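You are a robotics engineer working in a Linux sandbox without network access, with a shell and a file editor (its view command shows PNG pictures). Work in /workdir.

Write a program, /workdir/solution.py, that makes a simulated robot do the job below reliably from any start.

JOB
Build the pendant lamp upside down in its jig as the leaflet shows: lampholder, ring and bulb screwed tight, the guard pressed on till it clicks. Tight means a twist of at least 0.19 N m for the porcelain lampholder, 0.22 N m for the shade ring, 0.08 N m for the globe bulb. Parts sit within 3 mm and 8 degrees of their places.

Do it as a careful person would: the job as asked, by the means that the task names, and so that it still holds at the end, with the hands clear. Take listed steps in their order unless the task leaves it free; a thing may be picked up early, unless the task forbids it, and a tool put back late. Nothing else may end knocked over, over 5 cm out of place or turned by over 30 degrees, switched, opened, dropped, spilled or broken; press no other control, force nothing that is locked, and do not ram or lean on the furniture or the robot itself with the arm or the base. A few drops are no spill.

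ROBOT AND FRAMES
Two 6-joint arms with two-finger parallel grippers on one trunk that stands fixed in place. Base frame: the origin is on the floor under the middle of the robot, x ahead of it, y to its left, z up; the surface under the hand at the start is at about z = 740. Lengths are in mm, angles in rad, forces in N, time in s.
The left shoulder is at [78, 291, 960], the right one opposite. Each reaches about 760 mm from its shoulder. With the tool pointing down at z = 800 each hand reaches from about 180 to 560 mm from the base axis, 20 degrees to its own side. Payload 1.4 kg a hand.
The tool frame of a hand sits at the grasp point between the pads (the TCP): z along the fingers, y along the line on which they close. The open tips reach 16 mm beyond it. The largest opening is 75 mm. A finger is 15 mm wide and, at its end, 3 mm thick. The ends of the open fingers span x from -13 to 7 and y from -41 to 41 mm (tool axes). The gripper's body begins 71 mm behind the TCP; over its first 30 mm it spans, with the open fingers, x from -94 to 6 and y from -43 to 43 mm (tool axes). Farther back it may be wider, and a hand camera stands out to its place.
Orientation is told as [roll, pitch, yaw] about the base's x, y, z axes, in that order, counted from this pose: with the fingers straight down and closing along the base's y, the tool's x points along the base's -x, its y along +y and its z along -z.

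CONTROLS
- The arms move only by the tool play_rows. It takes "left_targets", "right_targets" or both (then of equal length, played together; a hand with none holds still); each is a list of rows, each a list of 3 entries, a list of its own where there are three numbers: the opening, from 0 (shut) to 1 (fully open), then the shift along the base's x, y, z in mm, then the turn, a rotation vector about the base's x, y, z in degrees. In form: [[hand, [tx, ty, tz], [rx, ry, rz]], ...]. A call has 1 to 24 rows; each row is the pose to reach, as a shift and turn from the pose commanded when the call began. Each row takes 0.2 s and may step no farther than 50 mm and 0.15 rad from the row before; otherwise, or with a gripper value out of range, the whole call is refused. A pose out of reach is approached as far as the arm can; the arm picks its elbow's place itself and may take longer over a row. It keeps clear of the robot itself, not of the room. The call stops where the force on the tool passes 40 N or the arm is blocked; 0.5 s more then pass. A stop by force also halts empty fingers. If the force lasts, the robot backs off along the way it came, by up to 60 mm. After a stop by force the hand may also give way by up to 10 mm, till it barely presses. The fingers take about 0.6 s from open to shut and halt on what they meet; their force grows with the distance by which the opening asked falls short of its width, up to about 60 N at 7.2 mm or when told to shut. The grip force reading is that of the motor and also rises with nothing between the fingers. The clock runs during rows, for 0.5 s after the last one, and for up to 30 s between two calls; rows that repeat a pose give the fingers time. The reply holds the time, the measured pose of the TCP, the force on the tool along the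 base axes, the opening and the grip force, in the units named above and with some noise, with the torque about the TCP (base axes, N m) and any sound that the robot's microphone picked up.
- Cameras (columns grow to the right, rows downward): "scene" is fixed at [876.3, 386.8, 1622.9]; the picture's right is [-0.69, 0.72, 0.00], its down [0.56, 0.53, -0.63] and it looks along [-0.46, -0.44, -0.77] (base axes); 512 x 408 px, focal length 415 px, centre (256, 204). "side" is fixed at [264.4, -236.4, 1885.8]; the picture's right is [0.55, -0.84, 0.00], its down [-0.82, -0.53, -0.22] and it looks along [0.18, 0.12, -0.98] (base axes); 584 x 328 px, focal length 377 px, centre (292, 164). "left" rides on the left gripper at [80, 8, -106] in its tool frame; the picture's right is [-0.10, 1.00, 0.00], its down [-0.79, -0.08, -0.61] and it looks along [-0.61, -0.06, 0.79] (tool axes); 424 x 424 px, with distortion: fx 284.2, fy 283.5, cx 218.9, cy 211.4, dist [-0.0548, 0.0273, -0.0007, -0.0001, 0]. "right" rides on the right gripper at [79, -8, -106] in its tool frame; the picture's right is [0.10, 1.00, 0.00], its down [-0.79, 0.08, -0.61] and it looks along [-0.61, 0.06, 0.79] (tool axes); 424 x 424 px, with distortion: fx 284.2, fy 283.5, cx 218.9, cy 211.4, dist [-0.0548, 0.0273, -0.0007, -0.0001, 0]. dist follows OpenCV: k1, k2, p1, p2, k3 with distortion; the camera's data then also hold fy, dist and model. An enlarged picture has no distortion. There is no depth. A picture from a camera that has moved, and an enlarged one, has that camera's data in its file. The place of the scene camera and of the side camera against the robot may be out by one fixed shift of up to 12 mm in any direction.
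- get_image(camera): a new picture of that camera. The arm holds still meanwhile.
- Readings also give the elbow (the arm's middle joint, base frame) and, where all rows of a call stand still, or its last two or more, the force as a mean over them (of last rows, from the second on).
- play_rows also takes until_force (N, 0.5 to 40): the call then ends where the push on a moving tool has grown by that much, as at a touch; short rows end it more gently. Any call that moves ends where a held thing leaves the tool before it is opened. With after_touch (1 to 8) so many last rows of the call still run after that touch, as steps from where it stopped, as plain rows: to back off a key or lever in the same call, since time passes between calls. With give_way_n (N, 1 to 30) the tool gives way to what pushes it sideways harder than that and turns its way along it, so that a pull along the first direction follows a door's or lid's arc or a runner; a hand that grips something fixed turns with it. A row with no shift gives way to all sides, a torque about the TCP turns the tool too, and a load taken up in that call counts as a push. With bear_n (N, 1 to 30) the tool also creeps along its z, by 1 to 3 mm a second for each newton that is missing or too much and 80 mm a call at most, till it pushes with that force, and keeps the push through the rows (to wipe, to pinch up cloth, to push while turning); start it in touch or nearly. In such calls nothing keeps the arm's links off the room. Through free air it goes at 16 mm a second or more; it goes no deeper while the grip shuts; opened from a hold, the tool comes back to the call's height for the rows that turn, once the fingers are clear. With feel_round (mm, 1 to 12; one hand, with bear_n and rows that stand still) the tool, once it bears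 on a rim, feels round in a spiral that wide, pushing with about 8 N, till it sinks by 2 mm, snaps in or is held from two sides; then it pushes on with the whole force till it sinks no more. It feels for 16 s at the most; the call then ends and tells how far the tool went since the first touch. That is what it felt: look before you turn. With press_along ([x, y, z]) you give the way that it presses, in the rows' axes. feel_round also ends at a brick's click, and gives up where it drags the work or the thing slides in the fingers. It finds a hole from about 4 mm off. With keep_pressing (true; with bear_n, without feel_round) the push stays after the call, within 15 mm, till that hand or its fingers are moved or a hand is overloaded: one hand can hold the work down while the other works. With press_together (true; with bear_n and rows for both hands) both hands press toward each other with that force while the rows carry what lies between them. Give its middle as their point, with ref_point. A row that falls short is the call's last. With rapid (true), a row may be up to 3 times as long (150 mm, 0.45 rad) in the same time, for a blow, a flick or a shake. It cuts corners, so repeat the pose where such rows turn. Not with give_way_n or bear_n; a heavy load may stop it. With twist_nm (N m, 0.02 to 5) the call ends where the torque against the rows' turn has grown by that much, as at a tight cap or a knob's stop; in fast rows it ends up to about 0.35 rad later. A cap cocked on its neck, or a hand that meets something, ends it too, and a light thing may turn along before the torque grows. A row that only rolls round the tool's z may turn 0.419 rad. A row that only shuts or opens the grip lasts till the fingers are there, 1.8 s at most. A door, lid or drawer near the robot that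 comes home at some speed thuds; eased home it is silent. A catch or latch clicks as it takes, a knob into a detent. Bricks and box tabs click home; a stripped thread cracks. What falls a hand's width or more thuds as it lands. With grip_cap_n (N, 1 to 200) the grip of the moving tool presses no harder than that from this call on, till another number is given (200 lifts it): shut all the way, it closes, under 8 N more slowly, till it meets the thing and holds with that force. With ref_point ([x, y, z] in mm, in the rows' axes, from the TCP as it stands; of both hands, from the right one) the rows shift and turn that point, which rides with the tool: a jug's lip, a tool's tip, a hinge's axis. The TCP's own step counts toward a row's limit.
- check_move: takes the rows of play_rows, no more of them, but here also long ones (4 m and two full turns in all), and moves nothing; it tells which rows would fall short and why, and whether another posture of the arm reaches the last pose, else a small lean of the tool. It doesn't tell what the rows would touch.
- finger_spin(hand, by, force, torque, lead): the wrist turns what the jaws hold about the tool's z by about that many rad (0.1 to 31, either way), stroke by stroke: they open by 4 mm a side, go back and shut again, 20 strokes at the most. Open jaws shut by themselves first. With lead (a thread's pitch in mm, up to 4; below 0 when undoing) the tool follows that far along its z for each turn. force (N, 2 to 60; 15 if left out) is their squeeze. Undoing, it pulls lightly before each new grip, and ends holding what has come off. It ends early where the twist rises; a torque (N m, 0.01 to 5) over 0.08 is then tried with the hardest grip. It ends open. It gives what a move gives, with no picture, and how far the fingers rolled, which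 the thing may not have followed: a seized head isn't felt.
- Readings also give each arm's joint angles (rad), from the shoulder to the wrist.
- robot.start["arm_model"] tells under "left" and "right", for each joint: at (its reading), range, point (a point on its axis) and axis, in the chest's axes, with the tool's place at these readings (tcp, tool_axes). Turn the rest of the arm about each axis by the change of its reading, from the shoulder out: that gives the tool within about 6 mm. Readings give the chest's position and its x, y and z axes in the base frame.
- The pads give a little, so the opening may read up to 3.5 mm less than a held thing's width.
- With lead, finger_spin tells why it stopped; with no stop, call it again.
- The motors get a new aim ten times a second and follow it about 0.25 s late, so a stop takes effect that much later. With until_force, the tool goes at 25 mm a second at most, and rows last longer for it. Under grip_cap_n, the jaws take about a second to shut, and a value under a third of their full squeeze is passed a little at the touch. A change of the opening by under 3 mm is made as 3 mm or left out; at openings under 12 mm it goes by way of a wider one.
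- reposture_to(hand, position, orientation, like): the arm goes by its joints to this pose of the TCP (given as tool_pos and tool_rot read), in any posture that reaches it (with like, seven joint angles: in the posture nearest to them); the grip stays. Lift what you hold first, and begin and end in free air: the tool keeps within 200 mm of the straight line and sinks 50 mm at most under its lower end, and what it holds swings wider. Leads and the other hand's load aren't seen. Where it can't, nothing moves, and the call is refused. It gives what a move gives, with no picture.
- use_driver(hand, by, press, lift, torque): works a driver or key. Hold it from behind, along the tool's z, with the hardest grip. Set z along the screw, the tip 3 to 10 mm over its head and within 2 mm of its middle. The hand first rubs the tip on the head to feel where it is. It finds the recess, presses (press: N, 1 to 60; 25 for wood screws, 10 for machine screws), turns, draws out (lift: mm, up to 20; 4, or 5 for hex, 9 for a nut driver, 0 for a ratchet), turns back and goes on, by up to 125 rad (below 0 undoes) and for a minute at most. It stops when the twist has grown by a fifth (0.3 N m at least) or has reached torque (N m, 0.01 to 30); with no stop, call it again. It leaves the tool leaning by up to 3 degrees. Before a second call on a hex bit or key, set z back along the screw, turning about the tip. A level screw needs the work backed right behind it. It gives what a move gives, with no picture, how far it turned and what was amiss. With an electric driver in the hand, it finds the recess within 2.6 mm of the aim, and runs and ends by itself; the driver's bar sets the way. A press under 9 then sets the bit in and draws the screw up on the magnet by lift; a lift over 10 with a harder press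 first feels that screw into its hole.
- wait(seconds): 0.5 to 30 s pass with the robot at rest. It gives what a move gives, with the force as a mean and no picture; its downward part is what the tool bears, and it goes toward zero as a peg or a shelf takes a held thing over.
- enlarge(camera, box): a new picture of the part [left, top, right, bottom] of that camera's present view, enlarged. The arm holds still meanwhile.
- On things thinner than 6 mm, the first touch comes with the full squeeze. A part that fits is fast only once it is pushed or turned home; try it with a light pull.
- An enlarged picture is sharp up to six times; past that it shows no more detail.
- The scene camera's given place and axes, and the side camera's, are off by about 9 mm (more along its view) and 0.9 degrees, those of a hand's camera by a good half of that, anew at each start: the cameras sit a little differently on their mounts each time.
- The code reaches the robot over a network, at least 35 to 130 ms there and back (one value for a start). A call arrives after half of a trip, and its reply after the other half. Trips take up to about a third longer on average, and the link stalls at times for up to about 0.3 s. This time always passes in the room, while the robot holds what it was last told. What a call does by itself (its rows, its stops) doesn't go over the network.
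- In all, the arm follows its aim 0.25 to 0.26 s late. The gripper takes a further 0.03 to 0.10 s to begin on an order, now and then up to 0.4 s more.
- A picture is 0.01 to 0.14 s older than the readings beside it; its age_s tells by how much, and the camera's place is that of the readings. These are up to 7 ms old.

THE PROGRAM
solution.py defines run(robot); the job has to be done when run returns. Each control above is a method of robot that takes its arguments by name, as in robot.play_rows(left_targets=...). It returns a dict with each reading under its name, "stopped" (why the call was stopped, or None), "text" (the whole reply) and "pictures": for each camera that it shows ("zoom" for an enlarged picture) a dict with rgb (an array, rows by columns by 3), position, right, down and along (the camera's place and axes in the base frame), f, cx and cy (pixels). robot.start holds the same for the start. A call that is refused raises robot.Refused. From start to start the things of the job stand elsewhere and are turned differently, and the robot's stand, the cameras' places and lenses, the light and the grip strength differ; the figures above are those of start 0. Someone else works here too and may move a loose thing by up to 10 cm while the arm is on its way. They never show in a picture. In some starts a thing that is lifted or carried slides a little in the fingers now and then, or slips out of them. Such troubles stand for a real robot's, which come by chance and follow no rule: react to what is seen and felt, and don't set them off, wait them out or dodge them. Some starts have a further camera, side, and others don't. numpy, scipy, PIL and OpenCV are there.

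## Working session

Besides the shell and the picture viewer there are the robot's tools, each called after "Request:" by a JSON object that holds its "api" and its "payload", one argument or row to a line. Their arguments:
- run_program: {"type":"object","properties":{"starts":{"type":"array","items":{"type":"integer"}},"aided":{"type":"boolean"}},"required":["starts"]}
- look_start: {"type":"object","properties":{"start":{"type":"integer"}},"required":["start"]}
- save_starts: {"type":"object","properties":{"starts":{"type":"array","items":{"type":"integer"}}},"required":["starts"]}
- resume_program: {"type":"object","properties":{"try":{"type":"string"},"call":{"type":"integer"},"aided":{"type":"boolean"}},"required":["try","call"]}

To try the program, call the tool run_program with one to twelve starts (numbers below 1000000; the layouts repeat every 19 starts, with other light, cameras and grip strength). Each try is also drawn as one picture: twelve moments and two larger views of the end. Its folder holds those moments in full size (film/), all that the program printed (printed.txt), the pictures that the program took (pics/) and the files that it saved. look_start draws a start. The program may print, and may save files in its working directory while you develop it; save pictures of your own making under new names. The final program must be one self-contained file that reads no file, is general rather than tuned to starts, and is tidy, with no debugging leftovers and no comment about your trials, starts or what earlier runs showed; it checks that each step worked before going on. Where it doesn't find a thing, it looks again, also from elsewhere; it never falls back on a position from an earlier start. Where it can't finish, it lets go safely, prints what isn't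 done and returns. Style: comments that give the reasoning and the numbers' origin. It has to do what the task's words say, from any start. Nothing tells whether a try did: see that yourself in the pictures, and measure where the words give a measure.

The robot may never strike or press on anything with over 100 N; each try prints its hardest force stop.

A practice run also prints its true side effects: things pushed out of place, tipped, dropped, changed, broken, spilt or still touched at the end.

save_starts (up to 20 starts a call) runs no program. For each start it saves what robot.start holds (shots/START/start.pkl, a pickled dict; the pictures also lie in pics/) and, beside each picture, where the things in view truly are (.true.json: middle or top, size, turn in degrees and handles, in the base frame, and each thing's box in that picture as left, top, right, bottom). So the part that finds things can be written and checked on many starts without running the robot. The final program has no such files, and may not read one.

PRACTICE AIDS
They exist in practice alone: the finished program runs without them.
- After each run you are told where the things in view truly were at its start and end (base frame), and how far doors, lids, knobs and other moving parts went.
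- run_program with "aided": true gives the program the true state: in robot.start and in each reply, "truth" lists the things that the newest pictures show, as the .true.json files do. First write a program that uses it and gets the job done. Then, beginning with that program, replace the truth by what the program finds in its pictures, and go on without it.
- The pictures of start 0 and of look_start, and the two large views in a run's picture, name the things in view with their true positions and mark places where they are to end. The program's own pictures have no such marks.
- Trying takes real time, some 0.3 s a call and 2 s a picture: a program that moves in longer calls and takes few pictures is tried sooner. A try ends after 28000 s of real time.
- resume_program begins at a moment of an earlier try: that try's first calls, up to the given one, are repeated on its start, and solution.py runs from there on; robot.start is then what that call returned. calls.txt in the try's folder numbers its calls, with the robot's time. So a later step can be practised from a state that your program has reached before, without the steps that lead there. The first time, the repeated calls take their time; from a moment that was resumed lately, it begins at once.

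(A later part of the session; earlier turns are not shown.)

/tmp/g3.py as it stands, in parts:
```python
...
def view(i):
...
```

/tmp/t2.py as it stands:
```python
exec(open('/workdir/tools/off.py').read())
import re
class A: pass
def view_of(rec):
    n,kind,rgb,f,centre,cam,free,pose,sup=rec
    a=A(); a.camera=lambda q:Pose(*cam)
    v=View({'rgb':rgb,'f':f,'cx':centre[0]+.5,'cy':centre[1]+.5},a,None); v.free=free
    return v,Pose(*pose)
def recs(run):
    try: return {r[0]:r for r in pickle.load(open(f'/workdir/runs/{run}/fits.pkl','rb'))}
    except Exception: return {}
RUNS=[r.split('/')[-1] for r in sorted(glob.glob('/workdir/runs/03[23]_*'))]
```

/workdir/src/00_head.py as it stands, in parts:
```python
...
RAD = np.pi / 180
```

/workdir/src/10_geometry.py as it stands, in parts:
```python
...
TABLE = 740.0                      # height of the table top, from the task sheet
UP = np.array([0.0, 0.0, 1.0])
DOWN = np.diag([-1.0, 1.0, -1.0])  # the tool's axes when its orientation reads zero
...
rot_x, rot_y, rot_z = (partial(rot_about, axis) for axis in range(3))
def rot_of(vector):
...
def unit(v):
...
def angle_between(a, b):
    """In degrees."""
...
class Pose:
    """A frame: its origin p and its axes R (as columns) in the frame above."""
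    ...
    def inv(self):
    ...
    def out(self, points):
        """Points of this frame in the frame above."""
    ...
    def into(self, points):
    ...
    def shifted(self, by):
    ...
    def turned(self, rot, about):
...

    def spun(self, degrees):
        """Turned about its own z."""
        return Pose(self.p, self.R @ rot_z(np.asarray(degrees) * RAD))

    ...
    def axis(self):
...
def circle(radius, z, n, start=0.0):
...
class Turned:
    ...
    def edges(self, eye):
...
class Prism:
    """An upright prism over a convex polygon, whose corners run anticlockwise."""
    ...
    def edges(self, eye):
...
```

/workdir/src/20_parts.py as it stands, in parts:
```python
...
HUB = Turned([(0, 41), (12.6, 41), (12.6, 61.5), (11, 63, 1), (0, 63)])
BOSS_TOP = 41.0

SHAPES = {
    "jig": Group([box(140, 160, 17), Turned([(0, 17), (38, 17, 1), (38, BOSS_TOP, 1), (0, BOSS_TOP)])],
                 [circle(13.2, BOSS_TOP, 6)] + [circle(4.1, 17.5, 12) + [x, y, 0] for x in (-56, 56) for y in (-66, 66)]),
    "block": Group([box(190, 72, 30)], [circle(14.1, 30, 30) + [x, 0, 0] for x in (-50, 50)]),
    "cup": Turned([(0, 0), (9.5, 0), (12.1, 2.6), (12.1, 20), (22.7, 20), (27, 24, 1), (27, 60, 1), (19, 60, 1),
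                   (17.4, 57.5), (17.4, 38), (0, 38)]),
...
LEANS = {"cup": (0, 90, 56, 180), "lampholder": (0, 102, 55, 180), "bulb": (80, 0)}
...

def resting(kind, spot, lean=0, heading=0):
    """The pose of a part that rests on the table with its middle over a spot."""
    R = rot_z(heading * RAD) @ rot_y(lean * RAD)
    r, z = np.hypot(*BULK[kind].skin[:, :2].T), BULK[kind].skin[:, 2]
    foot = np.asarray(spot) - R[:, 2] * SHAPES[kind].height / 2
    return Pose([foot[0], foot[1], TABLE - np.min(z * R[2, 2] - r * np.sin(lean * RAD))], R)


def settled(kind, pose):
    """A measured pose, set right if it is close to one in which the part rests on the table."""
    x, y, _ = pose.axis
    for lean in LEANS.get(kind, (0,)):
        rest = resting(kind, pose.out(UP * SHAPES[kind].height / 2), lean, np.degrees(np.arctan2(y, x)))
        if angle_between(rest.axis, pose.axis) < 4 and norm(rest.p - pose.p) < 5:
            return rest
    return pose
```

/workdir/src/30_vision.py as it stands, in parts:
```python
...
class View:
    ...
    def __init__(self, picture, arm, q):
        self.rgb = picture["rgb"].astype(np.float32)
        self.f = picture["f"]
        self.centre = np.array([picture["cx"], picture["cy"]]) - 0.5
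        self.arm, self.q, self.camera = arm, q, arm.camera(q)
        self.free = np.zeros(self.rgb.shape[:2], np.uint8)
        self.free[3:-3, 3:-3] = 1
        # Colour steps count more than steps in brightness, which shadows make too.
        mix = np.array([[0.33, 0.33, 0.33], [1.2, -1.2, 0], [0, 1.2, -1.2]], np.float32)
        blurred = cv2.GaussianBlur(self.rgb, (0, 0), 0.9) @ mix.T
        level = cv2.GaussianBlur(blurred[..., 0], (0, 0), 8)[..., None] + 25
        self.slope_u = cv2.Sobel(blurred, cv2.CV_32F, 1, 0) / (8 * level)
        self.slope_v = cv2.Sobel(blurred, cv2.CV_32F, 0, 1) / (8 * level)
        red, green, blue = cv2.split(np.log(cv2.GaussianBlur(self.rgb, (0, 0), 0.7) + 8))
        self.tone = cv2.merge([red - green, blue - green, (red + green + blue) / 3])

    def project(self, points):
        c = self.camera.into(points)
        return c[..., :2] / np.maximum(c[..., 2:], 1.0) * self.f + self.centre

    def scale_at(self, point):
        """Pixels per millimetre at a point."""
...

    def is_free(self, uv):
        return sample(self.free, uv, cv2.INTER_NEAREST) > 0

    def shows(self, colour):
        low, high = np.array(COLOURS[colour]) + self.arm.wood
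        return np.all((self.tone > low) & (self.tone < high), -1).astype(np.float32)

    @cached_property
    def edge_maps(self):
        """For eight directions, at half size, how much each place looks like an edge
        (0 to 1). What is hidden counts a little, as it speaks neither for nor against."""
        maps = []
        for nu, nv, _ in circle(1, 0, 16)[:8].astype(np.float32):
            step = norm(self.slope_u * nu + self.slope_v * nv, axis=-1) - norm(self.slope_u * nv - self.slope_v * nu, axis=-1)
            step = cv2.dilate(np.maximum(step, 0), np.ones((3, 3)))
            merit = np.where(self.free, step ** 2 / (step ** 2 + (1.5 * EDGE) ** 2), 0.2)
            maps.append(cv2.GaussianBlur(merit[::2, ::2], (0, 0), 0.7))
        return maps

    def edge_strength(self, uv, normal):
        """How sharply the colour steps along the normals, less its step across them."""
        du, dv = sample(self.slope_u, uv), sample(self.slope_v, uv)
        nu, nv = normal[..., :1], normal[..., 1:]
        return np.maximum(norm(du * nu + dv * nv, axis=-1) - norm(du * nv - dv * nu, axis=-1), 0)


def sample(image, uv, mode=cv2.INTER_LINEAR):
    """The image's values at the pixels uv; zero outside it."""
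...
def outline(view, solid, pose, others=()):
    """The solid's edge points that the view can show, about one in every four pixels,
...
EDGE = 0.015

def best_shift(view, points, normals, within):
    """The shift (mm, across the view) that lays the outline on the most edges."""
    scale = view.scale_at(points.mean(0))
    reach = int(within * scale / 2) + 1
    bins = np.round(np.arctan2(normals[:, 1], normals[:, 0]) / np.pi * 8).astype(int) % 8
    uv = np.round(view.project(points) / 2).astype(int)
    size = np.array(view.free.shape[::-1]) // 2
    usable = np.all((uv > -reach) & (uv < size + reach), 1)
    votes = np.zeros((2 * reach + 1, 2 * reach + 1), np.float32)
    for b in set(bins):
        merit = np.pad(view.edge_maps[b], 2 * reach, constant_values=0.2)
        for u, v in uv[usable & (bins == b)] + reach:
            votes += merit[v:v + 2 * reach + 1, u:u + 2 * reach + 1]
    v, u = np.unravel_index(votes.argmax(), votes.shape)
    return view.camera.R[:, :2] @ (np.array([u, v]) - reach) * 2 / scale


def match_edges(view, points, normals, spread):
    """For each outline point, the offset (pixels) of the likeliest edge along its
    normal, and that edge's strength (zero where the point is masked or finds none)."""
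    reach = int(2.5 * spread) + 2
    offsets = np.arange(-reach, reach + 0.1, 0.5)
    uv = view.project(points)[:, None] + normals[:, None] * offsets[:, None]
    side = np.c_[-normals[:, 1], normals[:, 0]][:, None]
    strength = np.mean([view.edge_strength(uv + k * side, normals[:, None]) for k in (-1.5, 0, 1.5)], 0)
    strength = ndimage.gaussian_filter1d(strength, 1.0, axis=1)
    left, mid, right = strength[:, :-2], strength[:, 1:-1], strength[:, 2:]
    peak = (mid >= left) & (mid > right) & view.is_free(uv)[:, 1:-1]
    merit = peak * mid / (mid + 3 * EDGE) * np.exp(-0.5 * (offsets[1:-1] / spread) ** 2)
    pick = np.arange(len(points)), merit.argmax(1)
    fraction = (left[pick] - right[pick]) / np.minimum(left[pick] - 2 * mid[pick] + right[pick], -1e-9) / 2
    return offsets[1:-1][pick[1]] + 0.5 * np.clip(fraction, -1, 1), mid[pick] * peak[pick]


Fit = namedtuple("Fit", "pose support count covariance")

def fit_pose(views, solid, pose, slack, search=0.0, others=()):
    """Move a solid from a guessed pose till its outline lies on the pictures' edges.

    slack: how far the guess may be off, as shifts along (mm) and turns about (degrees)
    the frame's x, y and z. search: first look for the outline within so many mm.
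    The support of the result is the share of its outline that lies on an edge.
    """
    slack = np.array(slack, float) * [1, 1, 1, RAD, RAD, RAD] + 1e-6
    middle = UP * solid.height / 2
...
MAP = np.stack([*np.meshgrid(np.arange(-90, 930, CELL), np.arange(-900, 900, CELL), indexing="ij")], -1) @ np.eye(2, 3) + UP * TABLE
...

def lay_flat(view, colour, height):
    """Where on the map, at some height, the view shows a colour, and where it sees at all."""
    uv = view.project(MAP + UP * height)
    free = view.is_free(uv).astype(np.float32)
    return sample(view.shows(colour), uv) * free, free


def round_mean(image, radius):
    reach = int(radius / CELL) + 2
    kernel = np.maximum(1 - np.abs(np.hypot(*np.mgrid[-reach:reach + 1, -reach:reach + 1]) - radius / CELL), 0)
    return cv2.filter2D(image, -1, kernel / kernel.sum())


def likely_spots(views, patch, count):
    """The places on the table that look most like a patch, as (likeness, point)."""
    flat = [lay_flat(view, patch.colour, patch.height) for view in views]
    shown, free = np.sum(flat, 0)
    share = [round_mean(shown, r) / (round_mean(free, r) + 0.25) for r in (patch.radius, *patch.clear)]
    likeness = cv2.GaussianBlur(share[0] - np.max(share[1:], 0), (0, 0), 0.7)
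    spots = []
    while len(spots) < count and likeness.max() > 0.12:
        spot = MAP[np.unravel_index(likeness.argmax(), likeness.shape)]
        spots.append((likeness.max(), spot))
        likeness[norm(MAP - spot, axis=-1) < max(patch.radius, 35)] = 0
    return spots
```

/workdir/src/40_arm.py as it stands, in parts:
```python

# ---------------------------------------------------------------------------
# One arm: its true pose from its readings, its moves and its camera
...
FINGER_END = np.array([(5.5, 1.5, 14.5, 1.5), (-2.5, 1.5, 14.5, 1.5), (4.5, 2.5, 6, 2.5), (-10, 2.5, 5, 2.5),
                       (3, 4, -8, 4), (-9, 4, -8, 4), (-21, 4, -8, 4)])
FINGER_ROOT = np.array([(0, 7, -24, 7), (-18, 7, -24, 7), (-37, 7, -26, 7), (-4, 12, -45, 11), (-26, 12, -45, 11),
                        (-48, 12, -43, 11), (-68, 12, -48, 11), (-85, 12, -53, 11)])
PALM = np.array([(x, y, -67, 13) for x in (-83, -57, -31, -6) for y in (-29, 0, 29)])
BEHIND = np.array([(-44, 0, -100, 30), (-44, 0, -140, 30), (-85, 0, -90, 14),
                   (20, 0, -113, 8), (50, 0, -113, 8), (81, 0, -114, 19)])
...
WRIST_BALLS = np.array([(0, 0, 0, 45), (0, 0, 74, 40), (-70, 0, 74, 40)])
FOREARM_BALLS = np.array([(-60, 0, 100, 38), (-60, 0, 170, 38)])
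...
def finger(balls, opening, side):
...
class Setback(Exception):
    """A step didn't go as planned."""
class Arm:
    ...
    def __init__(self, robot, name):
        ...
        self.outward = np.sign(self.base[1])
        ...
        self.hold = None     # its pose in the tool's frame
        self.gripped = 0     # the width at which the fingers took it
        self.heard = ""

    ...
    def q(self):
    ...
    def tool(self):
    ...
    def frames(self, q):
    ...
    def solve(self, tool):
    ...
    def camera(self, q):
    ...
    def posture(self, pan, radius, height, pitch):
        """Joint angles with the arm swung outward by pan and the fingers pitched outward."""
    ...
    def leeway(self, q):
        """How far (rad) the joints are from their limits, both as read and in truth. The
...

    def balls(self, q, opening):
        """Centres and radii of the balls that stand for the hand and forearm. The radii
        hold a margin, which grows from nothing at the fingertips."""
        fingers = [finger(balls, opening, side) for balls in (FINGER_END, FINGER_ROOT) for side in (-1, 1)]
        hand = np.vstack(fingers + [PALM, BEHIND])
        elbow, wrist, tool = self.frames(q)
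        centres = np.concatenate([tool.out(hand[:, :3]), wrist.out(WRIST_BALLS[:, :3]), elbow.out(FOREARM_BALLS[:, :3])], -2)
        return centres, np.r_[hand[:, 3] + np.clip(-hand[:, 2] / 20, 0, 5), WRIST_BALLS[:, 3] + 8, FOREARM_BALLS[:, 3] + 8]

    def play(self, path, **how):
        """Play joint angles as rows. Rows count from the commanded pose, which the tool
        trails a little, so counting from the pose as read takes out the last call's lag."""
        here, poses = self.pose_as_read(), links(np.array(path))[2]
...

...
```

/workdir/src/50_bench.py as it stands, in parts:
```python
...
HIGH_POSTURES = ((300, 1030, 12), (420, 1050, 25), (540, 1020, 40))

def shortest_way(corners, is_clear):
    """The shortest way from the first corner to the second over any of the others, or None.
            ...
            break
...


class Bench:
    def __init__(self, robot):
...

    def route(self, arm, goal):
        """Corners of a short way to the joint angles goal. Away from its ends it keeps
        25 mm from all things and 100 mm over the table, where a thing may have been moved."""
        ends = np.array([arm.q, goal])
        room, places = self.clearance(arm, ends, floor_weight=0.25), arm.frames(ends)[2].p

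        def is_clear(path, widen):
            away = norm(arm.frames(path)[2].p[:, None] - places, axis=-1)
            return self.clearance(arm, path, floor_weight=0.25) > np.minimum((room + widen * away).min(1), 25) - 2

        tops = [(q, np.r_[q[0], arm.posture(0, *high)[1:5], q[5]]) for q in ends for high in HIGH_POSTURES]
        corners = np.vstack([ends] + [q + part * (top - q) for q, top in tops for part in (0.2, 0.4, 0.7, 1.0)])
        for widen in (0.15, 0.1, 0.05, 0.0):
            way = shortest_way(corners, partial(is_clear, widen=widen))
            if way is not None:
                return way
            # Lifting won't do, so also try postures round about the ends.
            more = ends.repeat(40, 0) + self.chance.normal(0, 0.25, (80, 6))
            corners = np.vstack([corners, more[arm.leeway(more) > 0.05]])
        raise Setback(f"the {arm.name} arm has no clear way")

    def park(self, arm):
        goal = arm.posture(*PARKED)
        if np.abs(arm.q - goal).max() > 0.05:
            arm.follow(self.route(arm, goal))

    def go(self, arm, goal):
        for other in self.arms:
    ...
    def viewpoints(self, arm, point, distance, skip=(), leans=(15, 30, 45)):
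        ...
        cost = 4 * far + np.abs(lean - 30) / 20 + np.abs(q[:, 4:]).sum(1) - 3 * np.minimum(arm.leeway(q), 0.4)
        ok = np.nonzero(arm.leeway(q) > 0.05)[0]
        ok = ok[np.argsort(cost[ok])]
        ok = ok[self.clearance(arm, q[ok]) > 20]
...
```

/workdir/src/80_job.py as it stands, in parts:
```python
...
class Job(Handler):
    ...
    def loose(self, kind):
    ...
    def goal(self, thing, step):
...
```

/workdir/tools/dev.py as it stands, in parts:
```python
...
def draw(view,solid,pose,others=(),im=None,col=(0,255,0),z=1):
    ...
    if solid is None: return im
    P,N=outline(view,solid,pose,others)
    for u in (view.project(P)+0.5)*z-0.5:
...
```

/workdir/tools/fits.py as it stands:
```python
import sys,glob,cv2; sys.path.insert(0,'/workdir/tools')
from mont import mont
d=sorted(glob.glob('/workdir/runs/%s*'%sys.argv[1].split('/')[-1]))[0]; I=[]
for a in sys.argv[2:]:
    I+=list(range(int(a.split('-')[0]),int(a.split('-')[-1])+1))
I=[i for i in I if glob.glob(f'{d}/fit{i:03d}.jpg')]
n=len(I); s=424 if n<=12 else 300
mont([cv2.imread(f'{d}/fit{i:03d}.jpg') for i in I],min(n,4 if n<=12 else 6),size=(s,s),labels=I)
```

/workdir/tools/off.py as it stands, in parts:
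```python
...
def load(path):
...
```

View /tmp/a.png

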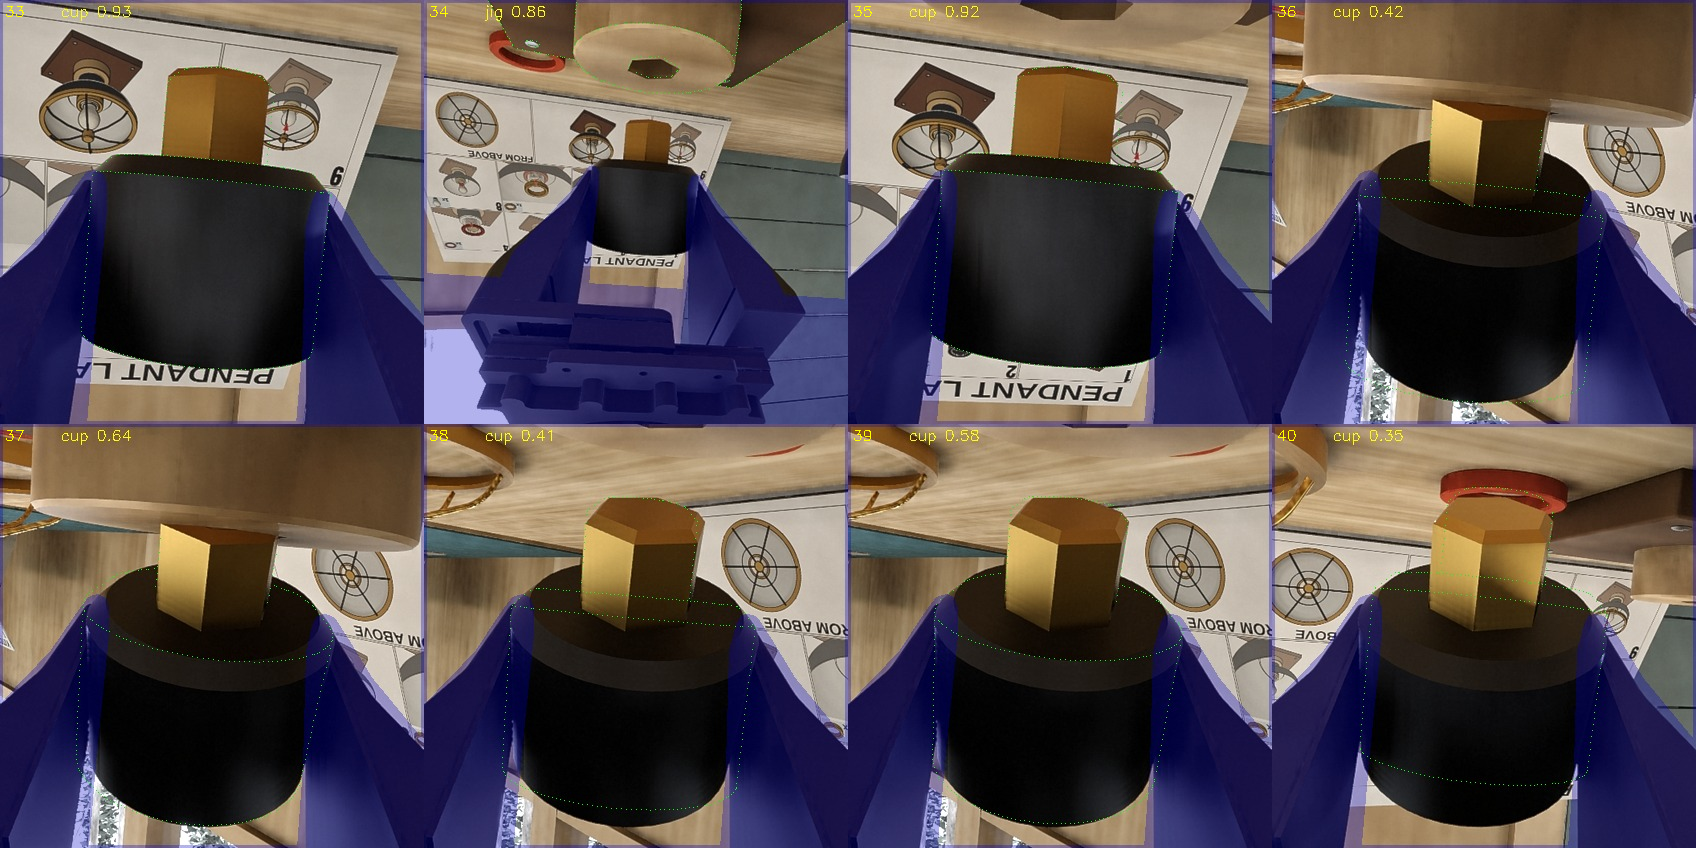

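```bash
cd /workdir && sed -i 's/P,N=outline(view,solid,pose,others)/P=outline(view,solid,pose,others)[0]/' tools/dev.py && cp /tmp/t2.py tools/recs.py && python3 /tmp/t3.py
```

```text
032_start0 ['46(0.83/0.43)', '46(0.87/0.35)', '47(0.97/0.37)']
032_start1 ['11(1.00/0.40)', '12(0.95/0.38)']
032_start2 []
032_start3 ['10(0.76/0.48)', '9(0.73/0.64)', '10(0.68/0.60)', '32(0.79/0.32)', '30(0.88/0.47)']
032_start4 ['16(1.00/0.37)', '16(0.98/0.39)', '17(0.94/0.34)']
032_start5 ['38(0.87/0.52)', '37(0.95/0.22)', '39(0.95/0.37)']
032_start6 ['46(0.92/0.31)', '44(0.95/0.22)', '44(0.97/0.22)']
032_start7 ['16(1.00/0.44)', '19(0.96/0.42)', '17(1.00/0.41)']
033_start10 ['12(1.00/0.44)', '13(0.96/0.44)', '15(1.00/0.41)']
033_start11 ['43(0.96/0.27)', '43(0.94/0.48)', '43(0.98/0.18)']
033_start12 ['14(0.98/0.44)', '16(0.95/0.66)', '13(1.00/0.38)']
033_start14 ['11(0.93/0.50)', '12(0.94/0.48)', '11(0.90/0.42)']
033_start15 ['29(0.80/0.60)', '29(0.64/0.62)', '28(0.91/0.51)', '23(0.93/0.46)', '22(0.94/0.46)', '7(0.69/0.61)']
033_start17 ['53(1.00/0.41)', '54(0.90/0.83)', '53(0.95/0.48)']
033_start18 ['16(0.85/0.39)', '17(0.87/0.28)', '19(0.92/0.34)', '16(0.74/0.55)', '43(0.95/0.34)', '40(0.91/0.55)']
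033_start9 ['34(0.83/0.35)', '34(0.82/0.37)', '34(0.93/0.43)']
```

```bash
cd /workdir && sed -n 20,31p runs/033_start18/dbg.txt | cut -c1-100; cat > /tmp/t4.py <<'E'
exec(open('/workdir/tools/recs.py').read())
job=load('/workdir/runs/033_start18/state_0_built.pkl'); log=pickle.load(open('/workdir/runs/033_start18/log.pkl','rb'))
cup=job.loose('cup')
for i,(n,kw,r) in enumerate(log[:123]):
    if i<98: continue
    if n=='play_rows':
        a=[a for a in job.arms if a.name+'_targets' in kw][0]; a.reply=r
        c,rad=a.balls(a.q,75); print(i,a.name,a.tool.p.round(),'gap to cup',round((np.linalg.norm(c-cup.middle,axis=1)-rad).min()-40), 'rows',len(kw[a.name+'_targets']))
    else: print(i,n)
E
python3 /tmp/t4.py; python3 tools/fits.py 033_start18 23-30
```

```text
fit#20 left block 0.94 404 [355.9 -72.7 736.7] [-2.1  0.2 57.3]
fit#21 left block 0.88 356 [354.8 -68.9 739.6] [-0.9 -0.9 57.3]
fit#22 right shade 0.95 373 [554.6 -99.1 738.8] [-0.2 -0.2 57.3]
fit#23 right guard 0.85 380 [ 555.5 -631.2  741.8] [-0.1  0.5 57.3]
fit#24 right cup 0.97 314 [ 345.4 -231.6  740.2] [ 0.1  0.1 57.3]
fit#25 left bulb 0.8 167 [312.1 146.9 750.1] [56.5 -1.7  9.3]
fit#26 left lampholder 0.98 228 [483.9 141.3 742.2] [ 0.5 -0.5 57.3]
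fit#27 right ring 0.96 330 [ 360.6 -693.8  736.2] [ 0.3  0.2 57.3]
fit#28 right gasket 0.99 390 [ 342.8 -512.5  741. ] [-0.1  0.4 57.3]
fit#29 right gasket 0.99 375 [ 382.5 -314.8  739.6] [-0.4 -0.1 57.3]
CHECKPOINT 0_built after call 116
hop cup right 0 20 1.0 None
98 left [ 204.  512. 1020.] gap to cup 717 rows 16
99 right [ 493. -114.  931.] gap to cup 184 rows 23
100 enlarge
101 right [ 498. -576.  914.] gap to cup 280 rows 22
102 enlarge
103 right [ 324. -236.  891.] gap to cup 73 rows 20
104 enlarge
105 right [ 206. -508. 1015.] gap to cup 317 rows 17
106 left [339. 174. 902.] gap to cup 346 rows 18
107 enlarge
108 left [449. 137. 896.] gap to cup 320 rows 9
109 enlarge
110 left [ 209.  511. 1021.] gap to cup 715 rows 21
111 right [ 341. -642.  920.] gap to cup 346 rows 10
112 enlarge
113 right [ 310. -477.  911.] gap to cup 207 rows 12
114 enlarge
115 right [ 335. -306.  909.] gap to cup 88 rows 13
116 enlarge
117 right [ 331. -231.  855.] gap to cup 39 rows 6
118 enlarge
119 right [ 300. -242.  921.] gap to cup 106 rows 7
120 enlarge
121 right [ 423. -134.  845.] gap to cup 82 rows 9
122 enlarge
```

View /tmp/a.png

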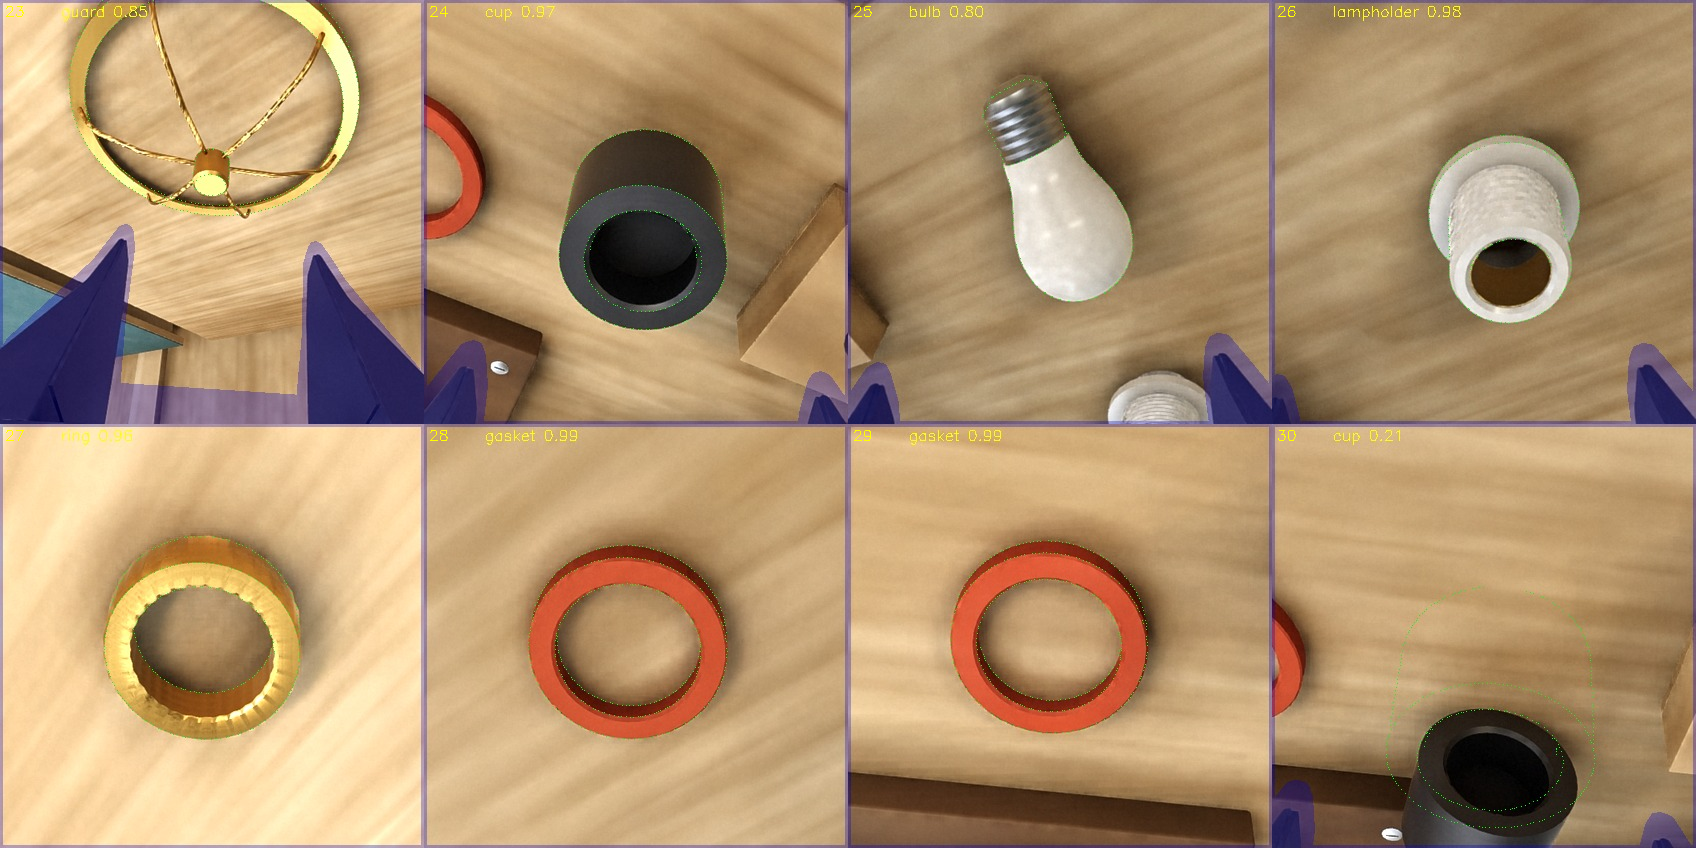

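```bash
cd /workdir && cp -r src /tmp/src_v1 && cp -r src src_v1 && python3 - <<'E'
import re
def sub(p,a,b):
    s=open(p).read(); assert s.count(a)==1,(p,a[:60],s.count(a)); open(p,'w').write(s.replace(a,b))
def between(p,a,b,new):
    s=open(p).read(); i=s.index(a); j=s.index(b,i) if b else len(s); open(p,'w').write(s[:i]+new+s[j:])

# ---- geometry
sub('src/10_geometry.py','''    def spun(self, degrees):''','''    def tilts(self, angles, about):
        """Itself, and itself with its z tilted eight ways by each of some angles."""
        return [self] + [self.turned(rot_of(self.R @ way * angle * RAD), about) for angle in angles for way in circle(1, 0, 8)]

    def spun(self, degrees):''')

# ---- parts
sub('src/20_parts.py','''BOSS_TOP = 41.0
''','''NIPPLE = Prism(circle(12.3, 0, 6), 3, 20)  # the cup's hexagon, which is elsewhere taken as round
BOSS_TOP = 41.0
''')
between('src/20_parts.py','def resting(',None,'''def resting(kind, spot, lean=0, heading=0):
    """The pose of a part that rests with its middle over a spot on the ground."""
    R = rot_z(heading * RAD) @ rot_y(lean * RAD)
    foot = spot - R[:, 2] * SHAPES[kind].height / 2
    return Pose([foot[0], foot[1], spot[2] - np.min(SHAPES[kind].skin @ R[2])], R)


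def settled(kind, pose):
    """A measured pose, set right if it is close to one in which the part rests on the table."""
    height = SHAPES[kind].height
    if kind in ("gasket", "ring") and pose.axis[2] < 0:  # these are alike from both sides
        pose = pose * Pose(UP * height, DOWN)
    x, y, _ = pose.axis
    for lean in LEANS.get(kind, (0,)):
        rest = resting(kind, np.r_[pose.out(UP * height / 2)[:2], TABLE], lean, np.degrees(np.arctan2(y, x)))
        if angle_between(rest.axis, pose.axis) < 4 and norm(rest.p - pose.p) < 5:
            return rest
    return pose
''')

# ---- vision
p='src/30_vision.py'
sub(p,'self.rgb = picture["rgb"].astype(np.float32)','self.rgb = picture["rgb"]')
between(p,'        # Colour steps count more','    def project(','''
    @cached_property
    def slopes(self):
        """How the colour changes to the right and downward. Steps in hue count more than
        steps in brightness, which shadows make too."""
        mix = np.array([[0.33, 0.33, 0.33], [1.2, -1.2, 0], [0, 1.2, -1.2]], np.float32)
        blurred = cv2.GaussianBlur(np.float32(self.rgb), (0, 0), 0.9) @ mix.T
        level = cv2.GaussianBlur(blurred[..., 0], (0, 0), 8)[..., None] + 25
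        return [cv2.Sobel(blurred, cv2.CV_32F, *way) / (8 * level) for way in ((1, 0), (0, 1))]

    @cached_property
    def tone(self):
        red, green, blue = cv2.split(np.log(cv2.GaussianBlur(np.float32(self.rgb), (0, 0), 0.7) + 8))
        return cv2.merge([red - green, blue - green, (red + green + blue) / 3])

''')
sub(p,'''        maps = []
''','''        maps, (du, dv) = [], self.slopes
''')
sub(p,'norm(self.slope_u * nu + self.slope_v * nv, axis=-1) - norm(self.slope_u * nv - self.slope_v * nu, axis=-1)','norm(du * nu + dv * nv, axis=-1) - norm(du * nv - dv * nu, axis=-1)')
sub(p,'du, dv = sample(self.slope_u, uv), sample(self.slope_v, uv)','du, dv = (sample(slope, uv) for slope in self.slopes)')
between(p,'def best_shift(','def match_edges(','''def slide(view, solid, pose, slack, others):
    """Shift a solid, by up to slack mm along x, y and z, so that its outline lies on the
    most edges. Returns about which share of it does, and the pose."""
    points, normals, inner = outline(view, solid, pose, others)
    if len(points) < 10:
        return 0, pose
    middle, weights = points.mean(0), np.where(inner, 0.5, 1)
    scale = view.scale_at(middle)
    reach = min(int(max(slack) * scale / 2) + 1, 100)
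    bins = np.round(np.arctan2(normals[:, 1], normals[:, 0]) / np.pi * 8).astype(int) % 8
    uv = np.round(view.project(points) / 2).astype(int)
    usable = np.all((uv > -reach) & (uv < len(view.free) // 2 + reach), 1)
    votes = np.zeros((2 * reach + 1, 2 * reach + 1), np.float32)
    for b in set(bins):
        merit, these = np.pad(view.edge_maps[b], 2 * reach, constant_values=0.2), usable & (bins == b)
        for (u, v), weight in zip(uv[these] + reach, weights[these].tolist()):
            votes += weight * merit[v:v + 2 * reach + 1, u:u + 2 * reach + 1]
    v, u = np.unravel_index(votes.argmax(), votes.shape)
    shift = view.camera.R[:, :2] @ (np.array([u, v]) - reach) * 2 / scale
    # Go along the line of sight to where the slack allows the solid best.
    ray = unit(middle + shift - view.camera.p)
    shift -= ray * np.sum(ray * shift / np.square(slack)) / np.sum(np.square(ray / slack))
    return votes.max() / (weights[usable].sum() + 10), pose.shifted(shift)


''')
between(p,'def fit_pose(','# ------','''def fit_pose(view, solid, pose, slack, others):
    """Move a solid from a guessed pose till its outline lies on the picture's edges.

    slack: how far the guess may be off, as shifts along (mm) and turns about (degrees)
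    the frame's x, y and z. The support of the result is the share of its outline that
    lies on an edge.
    """
    slack, moved = np.array(slack, float) * [1, 1, 1, RAD, RAD, RAD], np.zeros(6)
    for spread in (8, 6, 5, 4, 3, 2.5, 2, 1.5, 1.5):
        points, normals, inner = outline(view, solid, pose, others)
        free = view.is_free(view.project(points)) if len(points) else []
        points, normals, inner = points[free], normals[free], inner[free]
        if len(points) < 10:
            return Fit(pose, 0, 0, None)
        offset, strength = match_edges(view, points, normals, spread)
        c, pivot = view.camera.into(points), pose.out(UP * solid.height / 2)
        push = view.f / c[:, 2:] * np.c_[normals, -(normals * c[:, :2]).sum(1) / c[:, 2]] @ view.camera.R.T
        jacobian = np.c_[push, np.cross(points - pivot, push)]
        # Neighbouring points err alike, so six of them count as one reading to a pixel.
        weight = strength ** 2 / (strength ** 2 + EDGE ** 2) / (1 + (2 * offset / spread) ** 2) / 6
        covariance = np.linalg.inv(np.diag(1 / slack ** 2) + jacobian.T @ (jacobian * weight[:, None]))
        step = covariance @ (jacobian.T @ (weight * offset) - moved / slack ** 2)
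        moved += step
        pose = pose.turned(rot_of(step[3:]), pivot).shifted(step[:3])
    hit = (strength > EDGE) & (np.abs(offset) < max(1.5, 0.45 * view.scale_at(pivot)))
    # An inner edge may have like colours on both sides, so a miss there says little.
    count = np.where(inner & ~hit, 0.35, 1).sum()
    return Fit(pose, hit.sum() / count, count, covariance)


''')
between(p,'def lay_flat(','def round_mean(','''def lay_flat(view, colour, ground):
    """Where on a map the view shows a colour, and where it sees at all."""
    uv = view.project(ground)
    free = view.is_free(uv).astype(np.float32)
    return sample(view.shows(colour), uv) * free, free


''')
sub(p,'''def likely_spots(views, patch, count):
    """The places on the table that look most like a patch, as (likeness, point)."""
    flat = [lay_flat(view, patch.colour, patch.height) for view in views]''','''def likely_spots(views, patch, count, ground=MAP):
    """The places on the ground that look most like a patch, as (likeness, point)."""
    flat = [lay_flat(view, patch.colour, ground + UP * patch.height) for view in views]''')
sub(p,'spot = MAP[np.unravel_index','spot = ground[np.unravel_index')
sub(p,'likeness[norm(MAP - spot, axis=-1)','likeness[norm((ground - spot)[..., :2], axis=-1)')

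# ---- arm
p='src/40_arm.py'
between(p,'    def balls(self','    def play(','''    def balls(self, q, opening):
        """Centres and radii of the balls that stand for the hand and forearm. The radii hold
        a margin, which shrinks toward the fingertips; those may just touch a thing."""
        hand = np.vstack([finger(balls, 0, side) for side in (-1, 1) for balls in (FINGER_END, FINGER_ROOT)] + [PALM, BEHIND])
        sides = np.repeat([-1, 1, 0], [len(FINGER_END) + len(FINGER_ROOT)] * 2 + [len(PALM) + len(BEHIND)])
        elbow, wrist, tool = self.frames(q)
        spread = np.multiply.outer(opening / 2, sides)[..., None] * tool.R[..., None, :, 1]
        centres = [tool.out(hand[:, :3]) + spread, wrist.out(WRIST_BALLS[:, :3]), elbow.out(FOREARM_BALLS[:, :3])]
        radii = np.r_[hand[:, 3] + np.minimum(-hand[:, 2] / 20, 5), WRIST_BALLS[:, 3] + 8, FOREARM_BALLS[:, 3] + 8]
        return np.concatenate(centres, -2), radii

''')
sub(p,'''        self.gripped = 0     # the width at which the fingers took it
''','''        self.gripped = 0     # the width at which the fingers took it
''')

# ---- bench
p='src/50_bench.py'
between(p,'def shortest_way(','class Bench','''def shortest_way(corners, tolls, is_clear):
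    """The cheapest way from the first corner to the second over any of the others, or None.
    Legs are checked only as they come up, since that takes the most time."""
    keep = np.r_[True, True, is_clear(corners[2:])]
    corners, tolls, checked = corners[keep], tolls[keep], set()
    lengths = norm(corners[:, None] - corners, axis=-1)
    costs = (lengths + 0.02) * (tolls[:, None] + tolls)
    while len(checked) < 600:
        following, way = dijkstra(costs, indices=1, return_predecessors=True)[1], [0]
        if following[0] < 0:
            break
        while way[-1] != 1:
            way.append(following[way[-1]])
        for a, b in set(zip(way, way[1:])) - checked:
            checked.add((a, b))
            if not is_clear(np.linspace(corners[a], corners[b], int(lengths[a, b] / 0.03) + 2)).all():
                costs[a, b] = costs[b, a] = np.inf
                break
        else:
            return corners[way[1:]]
    return None


''')
between(p,'    def route(self','    def park(','''    def route(self, arm, goal):
        """Corners of a short way to the joint angles goal. Away from its ends it keeps 25 mm
        from all things. An empty hand stays 100 mm over the table, above any thing that has
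        been moved unseen; a load is carried low, where a fall does it no harm."""
        ends = np.array([arm.q, goal])
        clearance = partial(self.clearance, arm, floor_weight=0.8 if arm.held else 0.25)
        room, places = clearance(ends), arm.frames(ends)[2].p

        def is_clear(path, widen):
            away = norm(arm.frames(path)[2].p[:, None] - places, axis=-1)
            return clearance(path) > np.minimum((room + widen * away).min(1), 25) - 2

        tops = [(q, np.r_[q[0], arm.posture(0, *high)[1:5], q[5]]) for q in ends for high in HIGH_POSTURES]
        corners = np.vstack([ends] + [q + part * (top - q) for q, top in tops for part in (0.2, 0.4, 0.7, 1.0)])
        line = arm.frames(np.linspace(*ends, 7))[2]
        more = np.vstack([arm.solve(line.shifted(UP * z)) for z in (-100, -60, -30, 0, 30, 60, 100)]) if arm.held else ends[:0]
        for widen in (0.15, 0.1, 0.05, 0.0):
            corners = np.vstack([corners, more[arm.leeway(more) > 0.05]])
            tolls = arm.frames(corners)[2].p[:, 2] - TABLE if arm.held else np.ones(len(corners))
            way = shortest_way(corners, tolls, partial(is_clear, widen=widen))
            if way is not None:
                return way
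            # Lifting won't do, so also try postures round about the ends.
            more = ends.repeat(40, 0) + self.chance.normal(0, 0.25, (80, 6))
        raise Setback(f"the {arm.name} arm has no clear way")

''')
sub(p,'''        ok = np.nonzero(arm.leeway(q) > 0.05)[0]
''','''        cost += self.chance.uniform(0, 0.7, len(cost))  # so that a second look differs from the first
        ok = np.nonzero(arm.leeway(q) > 0.05)[0]
''')
E
grep -n "bulb" runs/033_start16/dbg.txt | head -5; grep -n "fit_pose\|best_shift\|lay_flat" src/*.py
```

```text
27:fit#27 left bulb 0.45 160 [793.1 133.9 746.6] [-37.6  40.7  14.7]
28:fit#28 left bulb 0.43 138 [787.1 155.8 767.6] [-50.5  24.3  11.8]
29:fit#29 left bulb 0.99 108 [517.4  12.  744.8] [ 0.9 -1.5 57.3]
src/30_vision.py:150:def fit_pose(view, solid, pose, slack, others):
src/30_vision.py:197:def lay_flat(view, colour, ground):
src/30_vision.py:212:    flat = [lay_flat(view, patch.colour, ground + UP * patch.height) for view in views]
src/60_finding.py:69:            fit = fit_pose([view], thing.shape, pose, [within, within, depth or 3 + within / 4, lean, lean, 10], within, others)
src/60_finding.py:75:            best = fit_pose([view], thing.shape, best.pose, [5, 5, 5, lean, lean, 5], 0, others)
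src/60_finding.py:198:                white, seen = lay_flat(view, "white", 0)
```

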